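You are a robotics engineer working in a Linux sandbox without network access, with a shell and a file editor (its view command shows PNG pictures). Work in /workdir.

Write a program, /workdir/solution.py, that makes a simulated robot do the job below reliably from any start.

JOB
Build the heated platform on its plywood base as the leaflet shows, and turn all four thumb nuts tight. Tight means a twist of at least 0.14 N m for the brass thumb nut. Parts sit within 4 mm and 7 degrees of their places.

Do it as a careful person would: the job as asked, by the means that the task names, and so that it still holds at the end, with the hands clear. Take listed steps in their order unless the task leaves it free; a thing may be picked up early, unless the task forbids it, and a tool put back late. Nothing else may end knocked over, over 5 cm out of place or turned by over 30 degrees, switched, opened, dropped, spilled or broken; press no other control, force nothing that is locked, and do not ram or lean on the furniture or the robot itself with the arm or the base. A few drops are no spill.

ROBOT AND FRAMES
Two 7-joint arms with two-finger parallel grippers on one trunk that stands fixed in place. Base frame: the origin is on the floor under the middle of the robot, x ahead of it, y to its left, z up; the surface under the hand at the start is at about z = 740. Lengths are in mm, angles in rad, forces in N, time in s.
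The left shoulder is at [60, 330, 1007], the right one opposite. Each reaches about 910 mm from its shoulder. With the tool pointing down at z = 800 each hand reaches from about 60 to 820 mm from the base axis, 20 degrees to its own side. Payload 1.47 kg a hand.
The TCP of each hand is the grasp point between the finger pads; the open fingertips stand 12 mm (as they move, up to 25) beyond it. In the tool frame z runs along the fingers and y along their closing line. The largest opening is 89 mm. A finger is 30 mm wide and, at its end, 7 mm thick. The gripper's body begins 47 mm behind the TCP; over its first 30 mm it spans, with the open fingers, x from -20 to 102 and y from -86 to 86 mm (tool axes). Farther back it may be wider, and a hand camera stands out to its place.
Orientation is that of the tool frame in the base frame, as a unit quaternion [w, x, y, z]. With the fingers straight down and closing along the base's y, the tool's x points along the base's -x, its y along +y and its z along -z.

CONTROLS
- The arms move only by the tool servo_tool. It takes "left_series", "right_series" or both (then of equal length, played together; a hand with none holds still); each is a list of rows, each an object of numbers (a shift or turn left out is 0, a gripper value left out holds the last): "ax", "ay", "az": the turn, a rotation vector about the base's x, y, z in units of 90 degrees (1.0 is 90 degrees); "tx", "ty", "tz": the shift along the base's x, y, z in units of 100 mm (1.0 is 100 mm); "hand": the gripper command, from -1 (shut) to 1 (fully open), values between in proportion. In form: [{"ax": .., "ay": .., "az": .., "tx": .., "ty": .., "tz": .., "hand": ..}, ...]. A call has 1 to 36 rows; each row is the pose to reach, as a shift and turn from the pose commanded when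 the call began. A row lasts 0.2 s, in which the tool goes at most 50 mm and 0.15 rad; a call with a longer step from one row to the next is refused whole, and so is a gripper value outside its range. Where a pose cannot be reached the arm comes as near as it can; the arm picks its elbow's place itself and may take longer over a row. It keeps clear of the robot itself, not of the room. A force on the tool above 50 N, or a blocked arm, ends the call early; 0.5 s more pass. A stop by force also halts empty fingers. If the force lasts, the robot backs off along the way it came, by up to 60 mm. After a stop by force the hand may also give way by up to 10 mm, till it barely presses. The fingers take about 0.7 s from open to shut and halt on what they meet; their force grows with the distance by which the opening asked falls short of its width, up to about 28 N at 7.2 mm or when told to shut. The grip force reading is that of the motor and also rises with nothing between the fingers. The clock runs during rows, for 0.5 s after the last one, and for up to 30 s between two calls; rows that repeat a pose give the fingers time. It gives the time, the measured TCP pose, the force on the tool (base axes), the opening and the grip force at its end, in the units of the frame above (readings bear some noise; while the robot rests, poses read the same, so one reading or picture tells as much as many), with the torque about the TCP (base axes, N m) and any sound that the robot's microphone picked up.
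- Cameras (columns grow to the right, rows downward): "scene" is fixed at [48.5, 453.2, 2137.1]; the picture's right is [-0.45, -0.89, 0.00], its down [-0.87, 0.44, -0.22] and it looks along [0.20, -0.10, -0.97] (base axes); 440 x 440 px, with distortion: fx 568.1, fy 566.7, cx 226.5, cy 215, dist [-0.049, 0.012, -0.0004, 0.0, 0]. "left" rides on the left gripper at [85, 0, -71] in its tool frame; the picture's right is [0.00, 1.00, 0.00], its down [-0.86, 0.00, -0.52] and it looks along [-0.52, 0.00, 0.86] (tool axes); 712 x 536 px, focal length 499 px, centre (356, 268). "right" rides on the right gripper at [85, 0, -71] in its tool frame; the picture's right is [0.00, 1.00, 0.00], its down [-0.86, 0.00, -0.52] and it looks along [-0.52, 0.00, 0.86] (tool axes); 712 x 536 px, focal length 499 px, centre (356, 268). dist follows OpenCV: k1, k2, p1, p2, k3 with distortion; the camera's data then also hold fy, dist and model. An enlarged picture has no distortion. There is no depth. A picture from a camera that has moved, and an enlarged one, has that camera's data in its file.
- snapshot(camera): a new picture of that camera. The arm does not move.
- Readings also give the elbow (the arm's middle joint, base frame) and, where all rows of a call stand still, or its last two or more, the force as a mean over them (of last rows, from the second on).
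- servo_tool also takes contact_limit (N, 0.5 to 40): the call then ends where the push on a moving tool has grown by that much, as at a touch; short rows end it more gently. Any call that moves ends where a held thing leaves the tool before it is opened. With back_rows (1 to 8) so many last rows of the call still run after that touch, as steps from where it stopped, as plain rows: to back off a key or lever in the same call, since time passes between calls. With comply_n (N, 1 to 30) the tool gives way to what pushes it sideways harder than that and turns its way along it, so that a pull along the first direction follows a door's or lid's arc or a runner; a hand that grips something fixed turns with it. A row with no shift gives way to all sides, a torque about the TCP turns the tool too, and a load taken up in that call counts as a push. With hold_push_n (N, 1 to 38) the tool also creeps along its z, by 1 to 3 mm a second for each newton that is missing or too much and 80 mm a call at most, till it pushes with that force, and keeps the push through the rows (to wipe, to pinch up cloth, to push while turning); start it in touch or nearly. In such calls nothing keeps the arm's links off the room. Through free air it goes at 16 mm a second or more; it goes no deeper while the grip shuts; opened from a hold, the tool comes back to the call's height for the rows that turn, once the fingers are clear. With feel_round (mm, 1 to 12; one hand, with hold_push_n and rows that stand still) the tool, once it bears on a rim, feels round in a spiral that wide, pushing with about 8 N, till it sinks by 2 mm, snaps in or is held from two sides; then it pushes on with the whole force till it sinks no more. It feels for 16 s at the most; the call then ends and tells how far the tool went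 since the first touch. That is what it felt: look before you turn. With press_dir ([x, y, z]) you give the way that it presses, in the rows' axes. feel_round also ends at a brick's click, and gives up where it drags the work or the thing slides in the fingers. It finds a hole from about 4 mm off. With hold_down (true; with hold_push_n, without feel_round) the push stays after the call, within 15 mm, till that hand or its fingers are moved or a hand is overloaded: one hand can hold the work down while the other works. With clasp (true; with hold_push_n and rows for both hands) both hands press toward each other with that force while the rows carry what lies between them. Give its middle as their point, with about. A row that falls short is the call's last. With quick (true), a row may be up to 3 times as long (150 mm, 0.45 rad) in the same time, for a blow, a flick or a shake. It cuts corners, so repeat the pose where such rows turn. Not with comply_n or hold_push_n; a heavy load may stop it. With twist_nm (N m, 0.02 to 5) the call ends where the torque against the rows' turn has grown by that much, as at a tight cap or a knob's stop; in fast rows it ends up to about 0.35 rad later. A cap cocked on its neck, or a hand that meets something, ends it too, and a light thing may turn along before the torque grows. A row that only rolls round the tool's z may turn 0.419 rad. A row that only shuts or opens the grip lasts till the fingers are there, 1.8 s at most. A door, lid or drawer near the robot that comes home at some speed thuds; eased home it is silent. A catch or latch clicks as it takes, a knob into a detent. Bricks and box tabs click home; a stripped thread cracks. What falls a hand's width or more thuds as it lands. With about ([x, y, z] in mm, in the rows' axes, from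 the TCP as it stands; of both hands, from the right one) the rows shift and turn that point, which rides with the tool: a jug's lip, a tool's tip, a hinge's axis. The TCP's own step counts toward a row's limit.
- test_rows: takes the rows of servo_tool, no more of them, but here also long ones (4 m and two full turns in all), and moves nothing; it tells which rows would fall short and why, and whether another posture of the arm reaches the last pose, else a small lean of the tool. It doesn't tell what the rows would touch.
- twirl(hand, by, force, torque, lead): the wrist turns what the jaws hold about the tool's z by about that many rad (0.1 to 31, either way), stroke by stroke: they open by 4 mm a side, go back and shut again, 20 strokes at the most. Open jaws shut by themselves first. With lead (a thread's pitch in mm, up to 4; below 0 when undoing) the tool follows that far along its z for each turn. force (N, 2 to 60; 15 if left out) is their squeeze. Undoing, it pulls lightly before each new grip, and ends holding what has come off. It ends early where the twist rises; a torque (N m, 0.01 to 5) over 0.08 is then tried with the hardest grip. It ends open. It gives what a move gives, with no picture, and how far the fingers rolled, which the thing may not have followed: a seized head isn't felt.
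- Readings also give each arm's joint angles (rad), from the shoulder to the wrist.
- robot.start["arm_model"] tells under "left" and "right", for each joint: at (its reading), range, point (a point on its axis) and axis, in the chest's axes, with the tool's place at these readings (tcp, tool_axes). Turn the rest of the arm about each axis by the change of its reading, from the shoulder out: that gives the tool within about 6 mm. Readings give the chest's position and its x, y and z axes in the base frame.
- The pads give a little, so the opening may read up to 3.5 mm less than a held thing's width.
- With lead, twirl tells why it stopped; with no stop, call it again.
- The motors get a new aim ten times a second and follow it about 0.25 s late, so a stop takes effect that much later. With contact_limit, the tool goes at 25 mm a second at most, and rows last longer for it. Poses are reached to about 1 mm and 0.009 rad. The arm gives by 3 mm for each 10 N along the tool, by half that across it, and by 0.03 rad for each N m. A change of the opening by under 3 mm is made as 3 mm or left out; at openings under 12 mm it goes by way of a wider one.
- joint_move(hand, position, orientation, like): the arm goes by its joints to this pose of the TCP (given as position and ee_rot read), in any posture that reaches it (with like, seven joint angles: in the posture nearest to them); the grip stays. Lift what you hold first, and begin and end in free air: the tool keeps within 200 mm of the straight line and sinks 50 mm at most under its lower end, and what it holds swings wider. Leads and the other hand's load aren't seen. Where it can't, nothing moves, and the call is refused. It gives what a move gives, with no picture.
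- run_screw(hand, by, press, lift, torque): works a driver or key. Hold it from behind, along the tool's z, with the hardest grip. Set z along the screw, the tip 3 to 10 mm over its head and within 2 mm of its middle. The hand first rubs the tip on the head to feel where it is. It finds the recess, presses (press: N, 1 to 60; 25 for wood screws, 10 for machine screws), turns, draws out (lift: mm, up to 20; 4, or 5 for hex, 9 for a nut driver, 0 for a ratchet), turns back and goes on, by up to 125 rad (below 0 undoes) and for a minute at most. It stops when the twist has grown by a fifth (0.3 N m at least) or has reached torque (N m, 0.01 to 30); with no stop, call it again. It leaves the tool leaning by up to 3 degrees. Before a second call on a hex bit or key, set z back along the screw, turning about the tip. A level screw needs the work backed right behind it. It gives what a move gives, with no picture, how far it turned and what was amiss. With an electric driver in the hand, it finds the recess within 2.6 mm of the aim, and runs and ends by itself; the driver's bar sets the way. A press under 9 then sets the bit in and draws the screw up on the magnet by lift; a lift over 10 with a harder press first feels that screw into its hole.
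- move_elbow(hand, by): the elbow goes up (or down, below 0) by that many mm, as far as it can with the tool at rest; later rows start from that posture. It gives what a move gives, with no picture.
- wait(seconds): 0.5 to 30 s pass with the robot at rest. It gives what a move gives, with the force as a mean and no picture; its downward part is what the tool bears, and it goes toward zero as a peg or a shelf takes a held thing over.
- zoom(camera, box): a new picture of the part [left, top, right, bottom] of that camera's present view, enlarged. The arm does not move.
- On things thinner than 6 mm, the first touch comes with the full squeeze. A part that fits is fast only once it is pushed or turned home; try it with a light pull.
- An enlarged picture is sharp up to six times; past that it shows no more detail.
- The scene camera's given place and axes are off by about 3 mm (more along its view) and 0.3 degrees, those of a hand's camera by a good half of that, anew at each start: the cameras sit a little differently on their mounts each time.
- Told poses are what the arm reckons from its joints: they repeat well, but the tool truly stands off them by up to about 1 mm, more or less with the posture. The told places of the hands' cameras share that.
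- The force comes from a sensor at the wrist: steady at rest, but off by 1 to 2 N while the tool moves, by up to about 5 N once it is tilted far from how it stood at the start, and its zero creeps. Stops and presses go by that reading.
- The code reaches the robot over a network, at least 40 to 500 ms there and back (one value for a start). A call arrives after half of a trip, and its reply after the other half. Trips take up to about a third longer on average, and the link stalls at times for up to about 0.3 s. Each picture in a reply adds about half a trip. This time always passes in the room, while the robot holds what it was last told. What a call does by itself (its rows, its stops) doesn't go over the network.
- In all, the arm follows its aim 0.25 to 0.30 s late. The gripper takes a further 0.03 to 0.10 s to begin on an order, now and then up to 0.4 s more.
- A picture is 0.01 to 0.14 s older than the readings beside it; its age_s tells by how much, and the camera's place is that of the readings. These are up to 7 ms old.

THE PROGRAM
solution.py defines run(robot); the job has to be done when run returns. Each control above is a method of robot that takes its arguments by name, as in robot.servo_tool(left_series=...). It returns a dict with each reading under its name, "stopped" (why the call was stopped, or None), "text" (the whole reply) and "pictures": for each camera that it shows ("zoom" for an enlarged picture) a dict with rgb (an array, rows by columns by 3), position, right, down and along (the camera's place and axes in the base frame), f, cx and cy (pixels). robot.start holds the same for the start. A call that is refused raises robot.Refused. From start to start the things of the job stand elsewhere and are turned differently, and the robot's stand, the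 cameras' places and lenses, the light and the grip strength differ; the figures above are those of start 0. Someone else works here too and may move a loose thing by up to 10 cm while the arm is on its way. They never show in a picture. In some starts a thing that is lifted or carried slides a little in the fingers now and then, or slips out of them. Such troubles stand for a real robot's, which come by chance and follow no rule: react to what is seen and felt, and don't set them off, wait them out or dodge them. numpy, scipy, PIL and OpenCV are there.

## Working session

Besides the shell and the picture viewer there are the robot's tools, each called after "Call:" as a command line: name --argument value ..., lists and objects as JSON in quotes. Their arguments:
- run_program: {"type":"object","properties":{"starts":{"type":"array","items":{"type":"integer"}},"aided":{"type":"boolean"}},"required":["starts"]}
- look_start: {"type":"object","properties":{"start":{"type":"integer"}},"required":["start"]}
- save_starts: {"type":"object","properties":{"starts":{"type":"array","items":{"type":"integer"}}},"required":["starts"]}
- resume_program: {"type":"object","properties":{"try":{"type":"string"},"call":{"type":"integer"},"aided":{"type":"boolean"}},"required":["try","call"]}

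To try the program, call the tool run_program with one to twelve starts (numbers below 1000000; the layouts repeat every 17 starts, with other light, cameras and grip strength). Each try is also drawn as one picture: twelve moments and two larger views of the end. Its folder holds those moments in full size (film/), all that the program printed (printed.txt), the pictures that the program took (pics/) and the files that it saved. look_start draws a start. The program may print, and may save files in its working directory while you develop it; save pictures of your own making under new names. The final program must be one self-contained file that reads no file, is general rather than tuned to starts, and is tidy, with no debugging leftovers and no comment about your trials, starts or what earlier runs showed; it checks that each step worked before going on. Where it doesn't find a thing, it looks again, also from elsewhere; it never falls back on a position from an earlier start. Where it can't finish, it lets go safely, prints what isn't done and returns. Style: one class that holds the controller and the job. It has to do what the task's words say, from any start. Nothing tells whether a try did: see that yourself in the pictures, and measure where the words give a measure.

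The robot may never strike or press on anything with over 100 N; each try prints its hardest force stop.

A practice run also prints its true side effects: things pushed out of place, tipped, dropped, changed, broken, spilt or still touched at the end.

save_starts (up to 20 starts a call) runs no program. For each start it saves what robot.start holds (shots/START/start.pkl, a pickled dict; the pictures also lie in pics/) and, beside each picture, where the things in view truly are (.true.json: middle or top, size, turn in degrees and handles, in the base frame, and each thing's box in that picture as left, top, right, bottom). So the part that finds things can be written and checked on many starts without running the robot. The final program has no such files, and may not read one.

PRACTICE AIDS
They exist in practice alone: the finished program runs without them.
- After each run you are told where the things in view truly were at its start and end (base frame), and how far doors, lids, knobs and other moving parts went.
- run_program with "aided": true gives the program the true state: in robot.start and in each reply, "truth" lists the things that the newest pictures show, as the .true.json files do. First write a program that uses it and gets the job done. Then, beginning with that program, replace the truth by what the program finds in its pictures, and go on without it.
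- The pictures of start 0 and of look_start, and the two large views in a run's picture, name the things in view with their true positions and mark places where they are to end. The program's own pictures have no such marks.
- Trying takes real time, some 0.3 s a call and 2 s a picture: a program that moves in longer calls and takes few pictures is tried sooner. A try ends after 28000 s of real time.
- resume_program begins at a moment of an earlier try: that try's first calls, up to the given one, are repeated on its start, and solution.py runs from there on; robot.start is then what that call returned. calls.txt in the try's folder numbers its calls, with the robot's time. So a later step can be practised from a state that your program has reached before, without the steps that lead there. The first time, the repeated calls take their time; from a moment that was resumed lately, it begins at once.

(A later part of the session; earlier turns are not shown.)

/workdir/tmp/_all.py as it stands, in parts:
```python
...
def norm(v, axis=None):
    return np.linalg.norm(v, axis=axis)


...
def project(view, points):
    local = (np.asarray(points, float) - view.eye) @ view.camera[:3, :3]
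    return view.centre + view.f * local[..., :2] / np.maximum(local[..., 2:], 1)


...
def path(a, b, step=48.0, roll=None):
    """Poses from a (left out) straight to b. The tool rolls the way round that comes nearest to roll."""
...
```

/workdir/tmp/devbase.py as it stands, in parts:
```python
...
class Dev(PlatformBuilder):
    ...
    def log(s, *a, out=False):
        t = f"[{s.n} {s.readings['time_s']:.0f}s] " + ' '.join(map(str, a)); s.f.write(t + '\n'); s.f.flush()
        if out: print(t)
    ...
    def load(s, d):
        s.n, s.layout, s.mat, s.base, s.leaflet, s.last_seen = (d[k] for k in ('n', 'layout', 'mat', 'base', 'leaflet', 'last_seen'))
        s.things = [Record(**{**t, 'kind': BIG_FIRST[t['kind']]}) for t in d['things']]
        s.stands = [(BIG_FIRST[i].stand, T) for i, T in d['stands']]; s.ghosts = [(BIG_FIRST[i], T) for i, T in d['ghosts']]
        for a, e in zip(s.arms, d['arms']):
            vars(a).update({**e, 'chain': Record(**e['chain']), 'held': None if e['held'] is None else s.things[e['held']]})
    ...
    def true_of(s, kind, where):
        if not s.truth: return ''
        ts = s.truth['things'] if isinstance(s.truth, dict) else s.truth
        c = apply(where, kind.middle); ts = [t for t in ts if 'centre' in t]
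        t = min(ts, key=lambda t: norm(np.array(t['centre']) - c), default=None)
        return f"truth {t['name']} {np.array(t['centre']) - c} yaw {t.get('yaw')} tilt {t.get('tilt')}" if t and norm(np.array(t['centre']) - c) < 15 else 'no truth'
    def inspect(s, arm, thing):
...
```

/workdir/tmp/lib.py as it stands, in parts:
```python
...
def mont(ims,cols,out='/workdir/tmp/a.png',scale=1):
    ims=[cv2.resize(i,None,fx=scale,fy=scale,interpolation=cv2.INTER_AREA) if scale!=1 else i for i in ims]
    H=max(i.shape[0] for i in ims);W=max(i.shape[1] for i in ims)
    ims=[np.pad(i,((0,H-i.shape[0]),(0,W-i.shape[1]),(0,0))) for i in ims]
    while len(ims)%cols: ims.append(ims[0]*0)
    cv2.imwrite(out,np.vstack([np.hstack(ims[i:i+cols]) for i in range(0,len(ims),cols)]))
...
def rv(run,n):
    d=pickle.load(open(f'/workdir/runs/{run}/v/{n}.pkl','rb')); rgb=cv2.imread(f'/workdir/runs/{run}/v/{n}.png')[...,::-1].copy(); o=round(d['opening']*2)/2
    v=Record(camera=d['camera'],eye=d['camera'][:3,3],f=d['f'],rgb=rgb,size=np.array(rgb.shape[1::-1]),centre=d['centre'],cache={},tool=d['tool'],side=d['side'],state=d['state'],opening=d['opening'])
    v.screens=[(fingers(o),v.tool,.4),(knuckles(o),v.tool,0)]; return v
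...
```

Call:
run_program --starts '[17,20,25,27]' --aided true

```text
start 17: the program ran to its end; ended at 1141 s after 673 calls; force stops 0; side effects: none; picture: runs/017_start17/film.png
truly, at the start (base frame, mm): platform wall middle [531.0, 552.0, 767.0], turned -90.0 degrees; clamp bar middle [304.0, 407.0, 755.0], turned -72.0 degrees; idler roller middle [408.0, 455.0, 769.0], turned -90.0 degrees; platform wall middle [531.0, 28.0, 767.0], turned -90.0 degrees; clamp bar middle [285.0, 214.0, 755.0], turned -90.0 degrees; geared roller middle [413.0, 125.0, 769.0], turned -90.0 degrees; nylon spacer middle [357.0, 628.0, 761.0], turned 17.0 degrees; bearing block middle [505.0, 521.0, 761.0], turned 44.0 degrees; nylon spacer middle [310.0, 591.0, 761.0], turned 28.0 degrees; bearing block middle [355.0, 665.0, 761.0], turned -53.0 degrees; nylon spacer middle [308.0, 637.0, 761.0], turned -30.0 degrees; bearing block middle [411.0, 678.0, 761.0], turned 46.0 degrees; nylon spacer middle [381.0, 513.0, 761.0], turned 33.0 degrees; bearing block middle [327.0, 491.0, 761.0], turned -133.0 degrees; platform heater middle [439.0, 600.0, 768.0], turned -90.0 degrees; roller motor middle [291.0, -90.0, 765.0], turned -147.0 degrees
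truly, at the end (base frame, mm): platform wall middle [493.0, 337.0, 762.0], turned -80.0 degrees; clamp bar middle [469.0, 303.0, 765.0], turned -89.0 degrees; idler roller middle [408.0, 455.0, 769.0], turned -90.0 degrees; platform wall middle [441.0, 167.0, 785.0], turned -98.0 degrees; clamp bar middle [469.0, 303.0, 775.0], turned -90.0 degrees; geared roller middle [411.0, 125.0, 769.0], turned -90.0 degrees; nylon spacer middle [336.0, 508.0, 757.0], turned -40.0 degrees; bearing block middle [505.0, 522.0, 761.0], turned 45.0 degrees; nylon spacer middle [425.0, 507.0, 757.0], turned -48.0 degrees; bearing block middle [355.0, 665.0, 761.0], turned -53.0 degrees; nylon spacer middle [420.0, 342.0, 771.0], turned -156.0 degrees; bearing block middle [411.0, 678.0, 761.0], turned 46.0 degrees; nylon spacer middle [435.0, 423.0, 757.0], turned -51.0 degrees; bearing block middle [325.0, 490.0, 761.0], turned -125.0 degrees; platform heater middle [439.0, 600.0, 768.0], turned -90.0 degrees; roller motor middle [291.0, -90.0, 765.0], turned -147.0 degrees
ll'] [('wall', '[493.29  89.37 759.66] r[-1.69  1.92 89.15]', np.float64(0.81))] 53s
[323 567s] TROUBLE wall it slipped out of the fingers 
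wall: it slipped out of the fingers
[376 630s] HUNT ['wall'] -> ['wall'] [('wall', '[489.85  82.74 760.28] r[-9.18 -4.95 83.12]', np.float64(0.83))] 63s
[383 650s] TROUBLE wall it slipped out of the fingers 
wall: it slipped out of the fingers
[395 664s] HUNT ['wall'] -> [] [('wall', '[486.96 103.75 758.21] r[ 0.19  0.16 81.62]', np.float64(0.72)), ('wall', '[487.   104.6  770.09] r[ 10.89 -10.49  81.05]', np.float64(0.68))] 14s
[397 676s] TROUBLE wall no grasp is in reach 
wall: no grasp is in reach
[424 724s] HUNT ['wall'] -> ['wall'] [('wall', '[484.47  85.02 758.22] r[-0.02  0.01 81.67]', np.float64(0.82))] 48s
[432 747s] TROUBLE wall it slipped out of the fingers 
wall: it slipped out of the fingers
[432 747s] INSTALL wall [  0. -62.   0.] False 306s real 1550
[438 755s]        SHORT [1.972, 1.222, -1.941, 3.035, 1.304, 1.126, 0.77] left hand out of reach, approached as far as the arm can: row 3 (row 3: the arm would meet the robot's body; short by 2.0 mm and 0.087 rad) | left joints allow a turn about the tool's z of: [0.873, -2.269]
[467 785s] HUNT ['wall', 'clamp bar'] -> ['wall'] [('clamp bar', '[306.4  407.74 754.73] r[ -0.    -0.   -71.99]', np.float64(1.0)), ('clamp bar', '[283.96 214.05 754.73] r[ 0.04  0.02 89.81]', np.float64(0.91))] 29s
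[494 826s] HUNT ['wall', 'clamp bar'] -> ['wall'] [('clamp bar', '[284.12 214.39 754.77] r[ -0.01  -0.04 -90.  ]', np.float64(0.85)), ('clamp bar', '[306.34 408.73 754.93] r[  0.05   0.04 -71.99]', np.float64(0.91))] 42s
[508 851s] TROUBLE clamp bar it is not where it was 
clamp bar: it is not where it was
[536 910s] HUNT ['wall', 'clamp bar'] -> ['wall', 'clamp bar'] [] 59s
[551 934s] TROUBLE clamp bar it did not stay in its seat 
clamp bar: it did not stay in its seat
[566 957s] TROUBLE clamp bar it did not stay in its seat 
clamp bar: it did not stay in its seat
[572 966s] TROUBLE clamp bar it slipped out of the fingers 
clamp bar: it slipped out of the fingers
[641 1074s] HUNT ['wall', 'clamp bar'] -> ['wall', 'clamp bar'] [('clamp bar', '[467.72 302.86 785.42] r[  3.72  -0.3  -89.55]', np.float64(0.99))] 108s
[658 1112s] TROUBLE clamp bar it did not stay in its seat 
clamp bar: it did not stay in its seat
[672 1132s] TROUBLE clamp bar it did not stay in its seat 
clamp bar: it did not stay in its seat
[672 1132s] INSTALL clamp bar [ 0. 46. 27.] False 348s real 2465

start 20: the program ran to its end; ended at 1256 s after 671 calls; force stops 0; side effects: none; picture: runs/017_start20/film.png
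truly, at the start (base frame, mm): platform wall middle [631.0, 652.0, 767.0], turned -90.0 degrees; clamp bar middle [399.0, 500.0, 755.0], turned -107.0 degrees; idler roller middle [508.0, 555.0, 769.0], turned -90.0 degrees; platform wall middle [631.0, 128.0, 767.0], turned -90.0 degrees; clamp bar middle [385.0, 314.0, 755.0], turned -90.0 degrees; geared roller middle [513.0, 225.0, 769.0], turned -90.0 degrees; nylon spacer middle [493.0, 587.0, 761.0], turned 123.0 degrees; bearing block middle [553.0, 607.0, 761.0], turned -2.0 degrees; nylon spacer middle [505.0, 777.0, 761.0], turned -157.0 degrees; bearing block middle [451.0, 760.0, 761.0], turned -44.0 degrees; nylon spacer middle [433.0, 617.0, 761.0], turned 165.0 degrees; bearing block middle [423.0, 675.0, 761.0], turned -120.0 degrees; nylon spacer middle [446.0, 721.0, 761.0], turned 39.0 degrees; bearing block middle [393.0, 625.0, 761.0], turned 0.0 degrees; platform heater middle [539.0, 700.0, 768.0], turned -90.0 degrees; roller motor middle [563.0, 96.0, 765.0], turned 77.0 degrees
truly, at the end (base frame, mm): platform wall middle [629.0, 648.0, 776.0], turned -90.0 degrees; clamp bar middle [568.0, 403.0, 765.0], turned -90.0 degrees; idler roller middle [508.0, 556.0, 769.0], turned -90.0 degrees; platform wall middle [600.0, 314.0, 776.0], turned -89.0 degrees; clamp bar middle [385.0, 314.0, 755.0], turned -90.0 degrees; geared roller middle [513.0, 225.0, 769.0], turned -90.0 degrees; nylon spacer middle [601.0, 484.0, 767.0], turned 128.0 degrees; bearing block middle [553.0, 607.0, 761.0], turned -2.0 degrees; nylon spacer middle [472.0, 465.0, 767.0], turned -23.0 degrees; bearing block middle [451.0, 760.0, 761.0], turned -44.0 degrees; nylon spacer middle [447.0, 631.0, 757.0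], turned 136.0 degrees; bearing block middle [423.0, 675.0, 761.0], turned -120.0 degrees; nylon spacer middle [476.0, 671.0, 757.0], turned 38.0 degrees; bearing block middle [393.0, 625.0, 761.0], turned 0.0 degrees; platform heater middle [539.0, 700.0, 768.0], turned -90.0 degrees; brass thumb nut middle [361.0, 15.0, 756.0], turned -174.0 degrees
 
wall: it slipped out of the fingers
[382 705s] HUNT ['wall', 'spacer'] -> ['wall', 'spacer'] [] 61s
[389 718s] TROUBLE wall it slipped out of the fingers 
wall: it slipped out of the fingers
[412 755s] HUNT ['wall', 'spacer'] -> ['wall', 'spacer'] [('wall', '[609.33 234.45 758.22] r[  0.06  -0.06 -88.92]', np.float64(0.88))] 37s
[421 788s] TROUBLE wall it slipped out of the fingers 
wall: it slipped out of the fingers
[474 907s] HUNT ['wall', 'spacer'] -> ['wall', 'spacer'] [('wall', '[723.31 550.36 744.64] r[  9.59 -18.14 -85.22]', np.float64(0.71))] 118s
[480 930s] TROUBLE wall the fingers did not close on it 
wall: the fingers did not close on it
[485 943s] INSTALL wall [ 0. 62.  0.] False 344s real 1959
[495 970s] TROUBLE wall the fingers did not close on it 
wall: the fingers did not close on it
[504 989s] TROUBLE wall the fingers did not close on it 
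wall: the fingers did not close on it
[510 998s] TROUBLE wall the fingers did not close on it 
wall: the fingers did not close on it
[512 1000s] INSTALL wall [  0. -62.   0.] False 57s real 2056
[545 1059s] HUNT ['wall', 'clamp bar', 'spacer'] -> ['wall'] [('clamp bar', '[391.87 501.91 754.62] r[ 0.01  0.01 73.29]', np.float64(1.0)), ('clamp bar', '[384.28 313.67 754.77] r[ -0.05  -0.   -90.07]', np.float64(0.95)), ('spacer', '[472.52 465.3  766.9 ] r[ 88.63 -18.35 -18.35]', np.float64(1.0)), ('spacer', '[592.67 363.84 782.69] r[ 84.11 -74.98 -66.87]', np.float64(0.75))] 48s
[570 1109s] HUNT ['wall', 'clamp bar'] -> ['wall'] [('clamp bar', '[384.38 313.78 754.62] r[-0.   -0.03 90.03]', np.float64(0.96)), ('clamp bar', '[391.86 501.52 754.66] r[-0.01 -0.02 73.28]', np.float64(0.97)), ('spacer', '[597.54 277.68 770.49] r[121.37 -42.34 -93.99]', np.float64(0.77))] 50s
[584 1136s] TROUBLE clamp bar it did not stay in its seat 
clamp bar: it did not stay in its seat
[598 1153s] TROUBLE clamp bar it did not stay in its seat 
clamp bar: it did not stay in its seat
[613 1175s] TROUBLE clamp bar it did not stay in its seat 
clamp bar: it did not stay in its seat
[627 1193s] TROUBLE clamp bar it did not stay in its seat 
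clamp bar: it did not stay in its seat
[642 1215s] TROUBLE clamp bar it did not stay in its seat 
clamp bar: it did not stay in its seat
[656 1232s] TROUBLE clamp bar it did not stay in its seat 
clamp bar: it did not stay in its seat
[670 1252s] TROUBLE clamp bar it did not stay in its seat 
clamp bar: it did not stay in its seat
[670 1252s] INSTALL clamp bar [ 0. 46. 27.] False 192s real 2556

start 25: the program ran to its end; ended at 1319 s after 507 calls; force stops 0; side effects: none; picture: runs/017_start25/film.png
truly, at the start (base frame, mm): platform wall middle [631.0, 452.0, 767.0], turned -90.0 degrees; clamp bar middle [402.0, 304.0, 755.0], turned 63.0 degrees; idler roller middle [508.0, 355.0, 769.0], turned -90.0 degrees; platform wall middle [631.0, -72.0, 767.0], turned -90.0 degrees; clamp bar middle [381.0, 94.0, 755.0], turned 35.0 degrees; geared roller middle [514.0, 25.0, 769.0], turned -90.0 degrees; nylon spacer middle [435.0, 563.0, 761.0], turned -177.0 degrees; bearing block middle [572.0, 389.0, 761.0], turned -179.0 degrees; nylon spacer middle [474.0, 575.0, 761.0], turned -45.0 degrees; bearing block middle [488.0, 410.0, 761.0], turned -154.0 degrees; nylon spacer middle [403.0, 568.0, 761.0], turned 171.0 degrees; bearing block middle [453.0, 425.0, 761.0], turned -96.0 degrees; nylon spacer middle [409.0, 488.0, 761.0], turned 28.0 degrees; bearing block middle [450.0, 527.0, 761.0], turned -105.0 degrees; platform heater middle [539.0, 500.0, 768.0], turned -90.0 degrees; roller motor middle [547.0, -96.0, 765.0], turned -64.0 degrees
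truly, at the end (base frame, mm): platform wall middle [615.0, 447.0, 760.0], turned -90.0 degrees; clamp bar middle [569.0, 203.0, 765.0], turned -90.0 degrees; idler roller middle [508.0, 355.0, 769.0], turned -90.0 degrees; platform wall middle [627.0, -63.0, 776.0], turned -90.0 degrees; clamp bar middle [381.0, 94.0, 755.0], turned 35.0 degrees; geared roller middle [514.0, 25.0, 769.0], turned -90.0 degrees; nylon spacer middle [458.0, 454.0, 757.0], turned -63.0 degrees; bearing block middle [572.0, 389.0, 761.0], turned -179.0 degrees; nylon spacer middle [570.0, 338.0, 757.0], turned 92.0 degrees; bearing block middle [488.0, 410.0, 761.0], turned -154.0 degrees; nylon spacer middle [472.0, 438.0, 757.0], turned 132.0 degrees; bearing block middle [453.0, 424.0, 761.0], turned -98.0 degrees; nylon spacer middle [544.0, 327.0, 757.0], turned 14.0 degrees; bearing block middle [450.0, 527.0, 761.0], turned -105.0 degrees; platform heater middle [539.0, 500.0, 768.0], turned -90.0 degrees; roller motor middle [547.0, -96.0, 765.0], turned -64.0 degrees
18 645s] TROUBLE wall it is not where it was 
wall: it is not where it was
[218 645s] INSTALL wall [ 0. 62.  0.] False 293s real 1498
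[238 688s] HUNT ['wall'] -> ['wall'] [('wall', '[624.02 445.63 763.72] r[ 90.29 -89.75 -52.79]', np.float64(0.92))] 43s
[238 688s] TROUBLE wall no grasp is in reach 
wall: no grasp is in reach
[260 754s] HUNT ['wall'] -> ['wall'] [('wall', '[623.81 446.4  763.72] r[ 90.19 -89.42 -52.97]', np.float64(0.9))] 66s
[260 754s] TROUBLE wall no grasp is in reach 
wall: no grasp is in reach
[279 818s] HUNT ['wall'] -> ['wall'] [('wall', '[623.65 446.67 764.16] r[ 90.57 -89.78 -52.64]', np.float64(0.9))] 64s
[279 818s] TROUBLE wall no grasp is in reach 
wall: no grasp is in reach
[299 883s] HUNT ['wall'] -> ['wall'] [('wall', '[623.85 446.61 764.16] r[ 90.56 -89.76 -52.68]', np.float64(0.9))] 65s
[299 883s] TROUBLE wall no grasp is in reach 
wall: no grasp is in reach
[322 934s] HUNT ['wall'] -> ['wall'] [('wall', '[623.85 446.78 764.18] r[ 90.3  -89.5  -52.89]', np.float64(0.9))] 51s
[322 934s] TROUBLE wall no grasp is in reach 
wall: no grasp is in reach
[345 992s] HUNT ['wall'] -> ['wall'] [('wall', '[624.09 446.42 764.57] r[ 90.58 -89.75 -52.64]', np.float64(0.9))] 58s
[345 992s] TROUBLE wall no grasp is in reach 
wall: no grasp is in reach
[367 1049s] HUNT ['wall'] -> [] [('wall', '[622.87 446.23 762.77] r[ 90.19 -89.4  -52.9 ]', np.float64(0.9)), ('wall', '[630.67 -69.2  768.05] r[ 0.01 -0.03 89.59]', np.float64(0.83))] 57s
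[375 1083s] TROUBLE wall it slipped out of the fingers 
wall: it slipped out of the fingers
[375 1083s] INSTALL wall [  0. -62.   0.] False 438s real 2418
[407 1132s] HUNT ['wall', 'clamp bar'] -> ['wall'] [('clamp bar', '[387.96 311.42 756.85] r[80.34 48.37 48.31]', np.float64(0.94)), ('clamp bar', '[379.64  96.13 754.78] r[ 0.03 -0.05 35.  ]', np.float64(0.88))] 35s
[432 1190s] TROUBLE clamp bar it did not stay in its seat 
clamp bar: it did not stay in its seat
[446 1210s] TROUBLE clamp bar it did not stay in its seat 
clamp bar: it did not stay in its seat
[461 1234s] TROUBLE clamp bar it did not stay in its seat 
clamp bar: it did not stay in its seat
[475 1255s] TROUBLE clamp bar it did not stay in its seat 
clamp bar: it did not stay in its seat
[490 1280s] TROUBLE clamp bar it did not stay in its seat 
clamp bar: it did not stay in its seat
[504 1300s] TROUBLE clamp bar it did not stay in its seat 
clamp bar: it did not stay in its seat
[506 1308s] INSTALL clamp bar [ 0. 46. 27.] False 176s real 2894

start 27: the program ran to its end; ended at 1624 s after 754 calls; force stops 0; side effects: none; picture: runs/017_start27/film.png
truly, at the start (base frame, mm): platform wall middle [631.0, 602.0, 767.0], turned -90.0 degrees; clamp bar middle [373.0, 447.0, 755.0], turned -51.0 degrees; idler roller middle [508.0, 505.0, 769.0], turned -90.0 degrees; platform wall middle [631.0, 78.0, 767.0], turned -90.0 degrees; clamp bar middle [369.0, 220.0, 755.0], turned -85.0 degrees; geared roller middle [513.0, 175.0, 769.0], turned -90.0 degrees; nylon spacer middle [441.0, 685.0, 761.0], turned -90.0 degrees; bearing block middle [588.0, 541.0, 761.0], turned 127.0 degrees; nylon spacer middle [428.0, 635.0, 761.0], turned 111.0 degrees; bearing block middle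 [394.0, 541.0, 761.0], turned -20.0 degrees; nylon spacer middle [389.0, 685.0, 761.0], turned -90.0 degrees; bearing block middle [468.0, 565.0, 761.0], turned -179.0 degrees; nylon spacer middle [460.0, 636.0, 761.0], turned 179.0 degrees; bearing block middle [403.0, 579.0, 761.0], turned -67.0 degrees; platform heater middle [539.0, 650.0, 768.0], turned -90.0 degrees; roller motor middle [383.0, 52.0, 765.0], turned 108.0 degrees
truly, at the end (base frame, mm): platform wall middle [626.0, 556.0, 773.0], turned -90.0 degrees; clamp bar middle [570.0, 353.0, 765.0], turned -90.0 degrees; idler roller middle [508.0, 504.0, 769.0], turned -90.0 degrees; platform wall middle [517.0, 228.0, 773.0], turned -116.0 degrees; clamp bar middle [369.0, 220.0, 755.0], turned -85.0 degrees; geared roller middle [512.0, 175.0, 769.0], turned -90.0 degrees; nylon spacer middle [488.0, 566.0, 757.0], turned -134.0 degrees; bearing block middle [588.0, 541.0, 761.0], turned 127.0 degrees; nylon spacer middle [482.0, 538.0, 757.0], turned -162.0 degrees; bearing block middle [394.0, 541.0, 761.0], turned -20.0 degrees; nylon spacer middle [412.0, 649.0, 757.0], turned 31.0 degrees; bearing block middle [467.0, 566.0, 761.0], turned -170.0 degrees; nylon spacer middle [500.0, 552.0, 761.0], turned 73.0 degrees; bearing block middle [403.0, 579.0, 761.0], turned -67.0 degrees; platform heater middle [539.0, 650.0, 768.0], turned -90.0 degrees; roller motor middle [383.0, 52.0, 765.0], turned 108.0 degrees
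der); short by 17.0 mm and 0.0 rad) | left joints allow a turn about the tool's z of: [5.76, -0.175]
[551 1248s] HUNT ['wall'] -> ['wall'] [] 60s
[551 1248s] TROUBLE wall the left hand did not get there 
wall: the left hand did not get there
[588 1305s]        SHORT [3.063, -1.063, -1.562, 1.29, -1.197, 2.046, 2.784] left hand out of reach, approached as far as the arm can: row 6 (row 6: joint 1 at its end (1 is at the shoulder); short by 17.0 mm and 0.0 rad) | left joints allow a turn about the tool's z of: [5.76, -0.175]
[589 1306s]        SHORT [3.06, -1.061, -1.559, 1.295, -1.197, 2.044, 2.786] left hand out of reach, approached as far as the arm can: row 1 (row 1: joint 1 at its end (1 is at the shoulder); short by 17.0 mm and 0.0 rad) | left joints allow a turn about the tool's z of: [5.76, -0.175]
[589 1306s] HUNT ['wall'] -> ['wall'] [] 58s
[589 1306s] TROUBLE wall the left hand did not get there 
wall: the left hand did not get there
[589 1306s] INSTALL wall [  0. -62.   0.] False 553s real 2519
[595 1319s]        SHORT [0.737, -1.543, -1.703, 3.159, -2.454, 1.457, 3.061] left hand out of reach, approached as far as the arm can: row 7 (row 7: joint 4, 7 at its end (1 is at the shoulder); short by 2.0 mm and 0.07 rad) | left joints allow a turn about the tool's z of: [6.283, 0.0]
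[622 1379s] HUNT ['wall', 'clamp bar'] -> ['wall'] [('clamp bar', '[374.99 447.88 754.58] r[ -0.   -0.  -50.9]', np.float64(1.0)), ('clamp bar', '[368.23 219.32 754.68] r[  0.02  -0.01 -85.27]', np.float64(0.93))] 59s
[653 1444s] HUNT ['wall', 'clamp bar'] -> ['wall'] [('clamp bar', '[368.92 220.   754.64] r[  0.02  -0.03 -85.21]', np.float64(0.96)), ('clamp bar', '[374.94 448.69 754.61] r[  0.01  -0.01 -50.88]', np.float64(0.93))] 64s
[667 1474s] TROUBLE clamp bar it did not stay in its seat 
clamp bar: it did not stay in its seat
[681 1495s] TROUBLE clamp bar it did not stay in its seat 
clamp bar: it did not stay in its seat
[696 1522s] TROUBLE clamp bar it did not stay in its seat 
clamp bar: it did not stay in its seat
[710 1544s] TROUBLE clamp bar it did not stay in its seat 
clamp bar: it did not stay in its seat
[725 1572s] TROUBLE clamp bar it did not stay in its seat 
clamp bar: it did not stay in its seat
[739 1594s] TROUBLE clamp bar it did not stay in its seat 
clamp bar: it did not stay in its seat
[753 1616s] TROUBLE clamp bar it did not stay in its seat 
clamp bar: it did not stay in its seat
[753 1616s] INSTALL clamp bar [ 0. 46. 27.] False 237s real 3081
```

```bash
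cd /workdir; for s in 17 20 25 27; do echo == $s; grep -E "DROP|HUNT|TROUBLE|choose|handover|INSTALL|SHORT" runs/017_start$s/log.txt | grep -v "slipped" | sed -E 's/ +/ /g; s/\[ /[/g; s/ \]/]/g; s/np.float64//g; s/tool \[.*tilts/tilts/; s/open \[[^]]*\]//; s/left hand out of reach, approached as far as the arm can//' | cut -c1-170 | grep -v "clamp bar" | awk 'NR<=62' ; done | head -130
```

```text
== 17
[10 21s] choose spacer [380.04 512.91 760.7] direct left cost 2.2 w 16  tilts [0, 0] 1.6cpu
[15 48s] DROP spacer 5 from [380.58 512.92 787.46] at [418.05 442.6 847.88]
[19 54s] HUNT ['spacer'] -> [] [('spacer', '[433.87 422.93 757.76] r[45.97 97.1 97.06]', (0.9))] 2s
[19 54s] choose spacer [309.13 590.93 760.69] direct left cost 2.2 w 16  tilts [0, 0] 1.0cpu
[24 63s] DROP spacer 2 from [309.75 590.57 787.66] at [309.75 590.57 847.78]
[28 68s] HUNT ['spacer'] -> [] [('spacer', '[311.06 589.53 760.69] r[0.02 0.03 0.]', (0.99))] 3s
[28 68s] choose spacer [311.06 589.53 760.69] direct left cost 2.2 w 16  tilts [0, 0] 1.1cpu
[33 77s] DROP spacer 2 from [311.42 589.24 787.59] at [311.42 589.24 847.66]
[37 82s] HUNT ['spacer'] -> [] [('spacer', '[312.84 586.6 760.69] r[0.02 0.01 -0.]', (0.94))] 2s
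[37 82s] choose spacer [312.84 586.6 760.69] direct left cost 2.2 w 16  tilts [0, 0] 1.1cpu
[42 91s] DROP spacer 2 from [312.91 586.43 787.4] at [312.91 586.43 847.73]
[46 96s] HUNT ['spacer'] -> [] [('spacer', '[318.2 579.5 760.69] r[0.02 0.02 0.]', (0.93))] 2s
[46 96s] choose spacer [318.2 579.5 760.69] direct left cost 2.2 w 16  tilts [0, 0] 1.0cpu
[51 105s] DROP spacer 3 from [318.37 579.28 787.55] at [335. 553.67 847.78]
[55 110s] HUNT ['spacer'] -> [] [('spacer', '[342.88 540.83 760.69] r[0.02 0.02 0.]', (0.9))] 2s
[55 110s] choose spacer [342.88 540.83 760.69] direct left cost 2.1 w 16  tilts [0, 0] 1.4cpu
[60 120s] DROP spacer 4 from [343.51 540.42 787.55] at [371.18 497.84 848.08]
[64 125s] HUNT ['spacer'] -> [] [('spacer', '[378.35 489.51 760.7] r[0. 0. -0.]', (0.81))] 3s
[64 125s] choose spacer [378.35 489.51 760.7] direct left cost 2.1 w 16  tilts [0, 0] 0.8cpu
[69 135s] DROP spacer 3 from [378.29 489.21 787.52] at [396.23 461.14 848.12]
[71 138s] INSTALL spacer [-46. 46. 11.] False 117s real 216
[77 143s] HUNT ['spacer'] -> [] [('spacer', '[424.63 506.49 757.71] r[84.12 -37.84 -37.84]', (1.0))] 5s
[77 143s] choose spacer [356.2 627.85 760.7] direct left cost 2.2 w 16  tilts [0, 0] 1.3cpu
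[82 154s] DROP spacer 2 from [356.42 627.81 787.37] at [356.42 627.81 847.67]
[86 159s] HUNT ['spacer'] -> [] [('spacer', '[359.14 621.91 760.69] r[0.02 0.01 -0.]', (0.93))] 2s
[86 159s] choose spacer [359.14 621.91 760.69] direct left cost 2.2 w 16  tilts [0, 0] 1.1cpu
[91 168s] DROP spacer 3 from [359. 621.72 787.49] at [367.38 593.65 848.35]
[95 173s] HUNT ['spacer'] -> [] [('spacer', '[369.57 585.32 760.68] r[0.01 -0. 0.]', (0.9))] 2s
[95 173s] choose spacer [369.57 585.32 760.68] direct left cost 2.6 w 16  tilts [0, 0] 1.4cpu
[100 184s] DROP spacer 3 from [367.08 585.78 787.78] at [375.53 558.62 848.16]
[104 190s] HUNT ['spacer'] -> [] [('spacer', '[336.17 507.04 757.72] r[36.95 104.91 104.82]', (0.96))] 3s
[104 190s] choose spacer [307.17 636.92 760.69] direct left cost 2.2 w 16  tilts [0, 0] 1.0cpu
[109 200s] DROP spacer 4 from [307.52 636.69 787.4] at [330.44 582.42 848.14]
[113 205s] HUNT ['spacer'] -> [] [('spacer', '[339.23 562.87 760.69] r[0.02 0.02 -0.]', (0.87))] 2s
[113 205s] choose spacer [339.23 562.87 760.69] direct left cost 2.2 w 16  tilts [0, 0] 1.2cpu
[118 214s] DROP spacer 4 from [339.35 562.51 787.56] at [362.74 506.93 847.88]
[122 220s] HUNT ['spacer'] -> [] [('spacer', '[365.96 497.84 760.68] r[0.02 0.01 0.]', (0.92))] 2s
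[122 220s] choose spacer [365.96 497.84 760.68] direct left cost 2.2 w 16  tilts [0, 0] 0.9cpu
[127 230s] DROP spacer 5 from [366.34 497.69 787.63] at [400.23 417.4 848.21]
[131 236s] HUNT ['spacer'] -> [] [('spacer', '[418.73 363.66 769.73] r[0. -0. 0.]', (1.0))] 2s
[131 236s] choose spacer [418.73 363.66 769.73] direct left cost 2.1 w 16  tilts [0, 0] 0.9cpu
[136 244s] DROP spacer 2 from [418.57 363.3 796.95] at [418.57 363.3 847.79]
[138 247s] INSTALL spacer [46. 46. 11.] False 109s real 404
[140 250s] HUNT ['spacer'] -> [] [('spacer', '[419.37 341.79 769.75] r[0.01 -0. 0.]', (0.9))] 3s
[140 250s] choose wall [529.77 551.58 759.49] direct left cost 2.0 w 5  tilts [0, 0] 0.5cpu
[145 260s] DROP wall 5 from [530.59 551.64 798.92] at [507.3 427.23 858.08]
[155 275s] HUNT ['wall'] -> [] [('wall', '[510.54 431.54 764.21] r[-5.87 6. 85.83]', (0.81))] 12s
[155 275s] choose wall [510.54 431.54 764.21] direct left cost 2.1 w 5  tilts [8, 0] 0.4cpu
[160 290s] DROP wall 2 from [511.22 435.51 803.2] at [511.22 435.51 868.24]
[171 306s] HUNT ['wall'] -> [] [('wall', '[502.74 436.06 763.39] r[-5.53 5.11 80.49]', (0.83))] 14s
[171 306s] choose wall [502.74 436.06 763.39] direct left cost 2.5 w 5  tilts [7, 0] 0.4cpu
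[177 325s] DROP wall 3 from [503.29 440.04 802.63] at [496.86 394.3 864.56]
[182 331s] HUNT ['wall'] -> [] [('wall', '[494.02 375.6 767.27] r[0.02 0.04 83.26]', (0.82))] 2s
[182 331s] choose wall [494.02 375.6 767.27] direct left cost 1.9 w 5  tilts [0, 0] 0.4cpu
[184 339s] choose wall [494.47 381.55 764.49] direct left cost 2.0 w 5  tilts [8, 0] 0.4cpu
[189 356s] DROP wall 2 from [495.75 385.98 803.76] at [495.75 385.98 869.89]
[204 383s] HUNT ['wall'] -> [] [('wall', '[497.32 385.76 764.54] r[-6.08 6.8 85.07]', (0.82))] 25s
[204 383s] choose wall [497.32 385.76 764.54] direct left cost 3.0 w 5  tilts [8, 0] 0.4cpu
[209 397s] DROP wall 2 from [498.2 389.96 803.85] at [498.2 389.96 869.37]
[225 424s] HUNT ['wall'] -> [] [('wall', '[497.67 383.6 764.23] r[-6.03 6.77 86.5]', (0.77))] 24s
[225 424s] choose wall [497.67 383.6 764.23] direct left cost 3.4 w 5  tilts [7, 15] 0.5cpu
[230 438s] DROP wall 3 from [497.73 375.32 817.] at [490.87 331.89 876.99]
== 20
[10 22s] choose spacer [492.32 586.67 760.67] direct left cost 2.1 w 16  tilts [0, 0] 1.2cpu
[15 50s] DROP spacer 2 from [492.24 586.55 787.48] at [492.24 586.55 848.56]
[19 55s] HUNT ['spacer'] -> [] [('spacer', '[493.7 585.47 760.65] r[0.01 0.02 -0.]', (0.89))] 2s
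[19 55s] choose spacer [493.7 585.47 760.65] direct left cost 2.1 w 16  tilts [0, 0] 1.0cpu
[24 66s] DROP spacer 4 from [494.01 585.6 787.41] at [531.01 517.14 847.83]
[28 72s] HUNT ['spacer'] -> [] [('spacer', '[532.05 517.64 760.66] r[0.01 0.02 -0.]', (0.95))] 3s
[28 72s] choose spacer [532.05 517.64 760.66] direct left cost 2.4 w 16  tilts [0, 0] 1.1cpu
[33 82s] DROP spacer 3 from [532.04 517.59 791.8] at [550.03 483.14 851.99]
[37 88s] HUNT ['spacer'] -> [] [('spacer', '[547.56 488.17 769.72] r[0. 0.01 -0.]', (0.82))] 2s
[37 88s] choose spacer [547.56 488.17 769.72] direct left cost 2.0 w 16  tilts [0, 0] 1.5cpu
[42 98s] DROP spacer 3 from [548.23 487.78 796.83] at [568.02 448.69 847.6]
[66 129s] HUNT ['spacer'] -> ['spacer'] [] 28s
[66 129s] choose spacer [432.37 616.52 760.66] direct left cost 2.2 w 16  tilts [0, 0] 1.5cpu
[71 141s] DROP spacer 2 from [432.24 616.86 787.22] at [432.24 616.86 847.81]
[93 173s] HUNT ['spacer'] -> ['spacer'] [('spacer', '[446.84 630.07 757.68] r[85.05 -34.96 -34.93]', (0.94))] 29s
[93 173s] choose spacer [445.29 720.39 760.66] direct left cost 2.2 w 16  tilts [0, 0] 0.9cpu
[98 184s] DROP spacer 4 from [445.13 720.79 787.22] at [480.24 643.05 848.02]
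[122 216s] HUNT ['spacer'] -> ['spacer'] [('spacer', '[490.13 625.04 760.66] r[0.01 0.01 0.]', (0.95))] 29s
[122 216s] choose spacer [490.13 625.04 760.66] direct left cost 2.1 w 16  tilts [0, 0] 1.3cpu
[127 229s] DROP spacer 3 from [490.36 625.06 787.47] at [505.89 589.78 847.56]
[129 231s] INSTALL spacer [-46. 46. 11.] False 210s real 411
[151 263s] HUNT ['spacer'] -> ['spacer'] [('spacer', '[526.87 575.96 757.61] r[46.82 -96.24 -96.27]', (0.96))] 32s
[151 263s] choose spacer [504.09 776.3 760.66] direct left cost 2.2 w 16  tilts [0, 0] 1.0cpu
[156 275s] DROP spacer 5 from [504.42 776.88 787.39] at [525.66 636.82 848.15]
[180 308s] HUNT ['spacer'] -> ['spacer'] [('spacer', '[527.54 619.12 760.68] r[0. -0.01 -0.]', (0.88))] 28s
[180 308s] choose spacer [527.54 619.12 760.68] direct left cost 2.2 w 16  tilts [0, 0] 1.0cpu
[185 320s] DROP spacer 3 from [527.45 619.43 787.47] at [534.24 575.64 848.56]
[209 360s] HUNT ['spacer'] -> ['spacer'] [('spacer', '[529.74 531.92 757.6] r[1.1 126.75 126.8]', (1.0))] 36s
[209 360s] choose spacer [529.74 531.92 757.6] RELAY left cost 11.7 w 16  tilts [30, 60] 8.7cpu
[215 382s] DROP spacer 3 from [530.1 517.01 786.78] at [517.64 537.12 851.38]
[237 418s] HUNT ['spacer'] -> ['spacer'] [('spacer', '[519.47 528.17 757.64] r[88.88 16.55 16.56]', (1.0))] 33s
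[237 418s] choose spacer [519.47 528.17 757.64] RELAY left cost 19.3 w 16  tilts [30, 30] 9.7cpu
[242 438s] DROP spacer 2 from [521.08 525.04 788.15] at [521.08 525.04 849.14]
[266 472s] HUNT ['spacer'] -> ['spacer'] [('spacer', '[513.06 535.81 757.72] r[5.52 124.69 124.68]', (1.0))] 32s
[266 472s] choose spacer [513.06 535.81 757.72] RELAY left cost 17.3 w 16  tilts [15, 15] 9.3cpu
[271 493s] DROP spacer 3 from [511.7 521.32 786.24] at [507.47 486.99 847.27]
[294 519s] HUNT ['spacer'] -> ['spacer'] [] 23s
[294 519s] choose spacer [526.87 575.96 757.61] RELAY left cost 19.6 w 16  tilts [0, 0] 13.8cpu
[299 546s] DROP spacer 2 from [510.51 589.31 784.36] at [510.51 589.31 845.69]
[323 579s] HUNT ['spacer'] -> ['spacer'] [('spacer', '[516.29 590.63 757.61] r[87.09 26.58 26.59]', (1.0))] 30s
[323 579s] choose spacer [516.29 590.63 757.61] RELAY left cost 15.8 w 16  tilts [0, 0] 7.3cpu
[328 596s] DROP spacer 4 from [511.5 598.57 783.7] at [460.94 657.52 844.79]
[330 599s] INSTALL spacer [46. 46. 11.] False 368s real 1162
[351 629s] HUNT ['spacer'] -> ['spacer'] [('spacer', '[474.85 670.04 757.6] r[36.4 -105.36 -105.26]', (1.0))] 30s
[351 629s] choose wall [629.98 651.6 759.37] direct left cost 2.1 w 5  tilts [0, 0] 0.4cpu
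[356 642s] DROP wall 2 from [630.52 651.85 798.95] at [630.52 651.85 857.92]
[382 705s] HUNT ['wall', 'spacer'] -> ['wall', 'spacer'] [] 61s
[382 705s] choose wall [630.43 127.92 759.5] direct left cost 2.0 w 5  tilts [0, 0] 0.5cpu
[387 715s] DROP wall 4 from [630.36 128.23 798.91] at [614.94 219.72 857.91]
[412 755s] HUNT ['wall', 'spacer'] -> ['wall', 'spacer'] [('wall', '[609.33 234.45 758.22] r[0.06 -0.06 -88.92]', (0.88))] 37s
[412 755s] choose wall [609.33 234.45 758.22] direct left cost 2.6 w 5  tilts [0, 0] 0.6cpu
[414 777s] choose wall [609.76 253.44 767.03] direct left cost 1.9 w 5  tilts [0, 0] 0.3cpu
[419 785s] DROP wall 4 from [608.87 253.47 806.49] at [596.48 328.09 857.96]
[474 907s] HUNT ['wall', 'spacer'] -> ['wall', 'spacer'] [('wall', '[723.31 550.36 744.64] r[9.59 -18.14 -85.22]', (0.71))] 118s
[474 907s] choose wall [723.31 550.36 744.64] direct left cost 2.3 w 5  tilts [19, 0] 0.4cpu
[480 930s] TROUBLE wall the fingers did not close on it 
[480 930s] choose wall [723.22 550.15 744.64] direct left cost 2.7 w 5  tilts [19, 0] 0.4cpu
[483 937s] choose wall [734.57 549.69 740.09] direct left cost 2.5 w 5  tilts [21, 0] 0.4cpu
[485 943s] INSTALL wall [0. 62. 0.] False 344s real 1959
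[485 943s] choose wall [731.81 554.59 743.86] direct left cost 2.4 w 5  tilts [19, 0] 0.4cpu
[487 951s] choose wall [735.43 529.92 743.6] direct left cost 2.4 w 5  tilts [18, 0] 0.4cpu
[489 957s] choose wall [734.48 534.92 738.54] direct left cost 2.4 w 5  tilts [17, 0] 0.4cpu
== 25
[10 24s] choose spacer [410.5 488.18 760.84] direct left cost 2.2 w 16  tilts [0, 0] 1.5cpu
[12 56s] TROUBLE spacer it is not where it was 
[14 61s] HUNT ['spacer'] -> [] [('spacer', '[402.17 391.82 760.85] r[0.02 0. 0.]', (0.93))] 4s
```

```bash
cd /workdir/tmp && cat >> lib.py <<'E'
def tr(run,n,name):
    t=pickle.load(open(f'/workdir/runs/{run}/v/{n}.pkl','rb')).get('truth') or []
    t=t['things'] if isinstance(t,dict) else t
    return [x for x in t if name in x['name'] and 'centre' in x]
def vns(run): return sorted(int(os.path.basename(f)[:-4]) for f in glob.glob(f'/workdir/runs/{run}/v/*.pkl'))
def drops(run):
    import re
    for l in open(f'/workdir/runs/{run}/log.txt'):
        m=re.match(r'\[(\d+) \d+s\] DROP ([a-z ]+) (\d+) from \[(.*?)\] at \[(.*?)\]',l)
        if m: yield int(m[1]),m[2],int(m[3]),np.fromstring(m[5],sep=' ')
E
cat > t47.py <<'E'
from lib import *
ims=[]
for s in (17,20,25,27):
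    run=f'017_start{s}'; ns=vns(run)
    for n,name,k,at in drops(run):
        if name!='wall': continue
        m=next(x for x in ns if x>n); T=tr(run,m,'wall')
        if not T: print(run,n,'no truth'); continue
        t=min(T,key=lambda t:norm(np.array(t['centre'])-at))
        print(run,n,m,k,at.round(),t['centre'],t['yaw'],t['tilt'])
        v=rv(run,m); c=project(v,np.array(t['centre'],float)).astype(int); im=np.pad(v.rgb[...,::-1],((200,200),(200,200),(0,0)))
        im=im[np.clip(c[1],0,536)+20:np.clip(c[1],0,536)+380,np.clip(c[0],0,712)+110:np.clip(c[0],0,712)+290].copy(); cv2.putText(im,f'{s}:{m}',(2,14),0,.5,(0,0,255),1); ims.append(im)
mont(ims,9)
E
OMP_NUM_THREADS=1 python3 t47.py
```

```text
017_start17 145 149 5 [507. 427. 858.] [511.0, 433.0, 772.0] -94.0 7
017_start17 160 164 2 [511. 436. 868.] [504.0, 437.0, 772.0] -99.0 7
017_start17 177 181 3 [497. 394. 865.] [495.0, 383.0, 773.0] -97.0 8
017_start17 189 193 2 [496. 386. 870.] [498.0, 387.0, 773.0] -95.0 8
017_start17 209 213 2 [498. 390. 869.] [499.0, 384.0, 773.0] -93.0 8
017_start17 230 234 3 [491. 332. 877.] [480.0, 332.0, 776.0] -83.0 0
017_start17 245 249 2 [480. 330. 858.] [494.0, 336.0, 762.0] -80.0 90
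017_start17 276 280 3 [506.  68. 857.] [494.0, 90.0, 768.0] -91.0 2
017_start17 321 325 2 [494.  91. 868.] [489.0, 83.0, 768.0] -97.0 9
017_start17 381 385 2 [485.  85. 861.] [488.0, 84.0, 768.0] -98.0 12
017_start17 430 434 4 [443. 158. 858.] [441.0, 167.0, 785.0] -97.0 12
017_start20 356 360 2 [631. 652. 858.] [629.0, 648.0, 776.0] -90.0 0
017_start20 387 391 4 [615. 220. 858.] [610.0, 236.0, 771.0] -89.0 7
017_start20 419 423 4 [596. 328. 858.] [600.0, 314.0, 776.0] -89.0 0
017_start25 98 102 2 [632. 451. 858.] [629.0, 447.0, 776.0] -90.0 0
017_start25 123 127 2 [632. -73. 858.] [631.0, -68.0, 776.0] -90.0 0
017_start25 373 377 2 [630. -69. 858.] [627.0, -63.0, 776.0] -90.0 0
017_start27 184 188 3 [624. 561. 858.] [626.0, 556.0, 773.0] -90.0 8
017_start27 210 214 3 [623. 123. 858.] [602.0, 144.0, 752.0] -96.0 90
017_start27 225 229 2 [591.  79. 844.] [602.0, 139.0, 752.0] -98.0 90
017_start27 254 259 2 [586.  68. 845.] [600.0, 136.0, 752.0] -101.0 90
017_start27 284 288 4 [543.  56. 859.] [570.0, 117.0, 768.0] -122.0 27
017_start27 359 363 4 [528. 200. 864.] [517.0, 228.0, 773.0] -116.0 93
```

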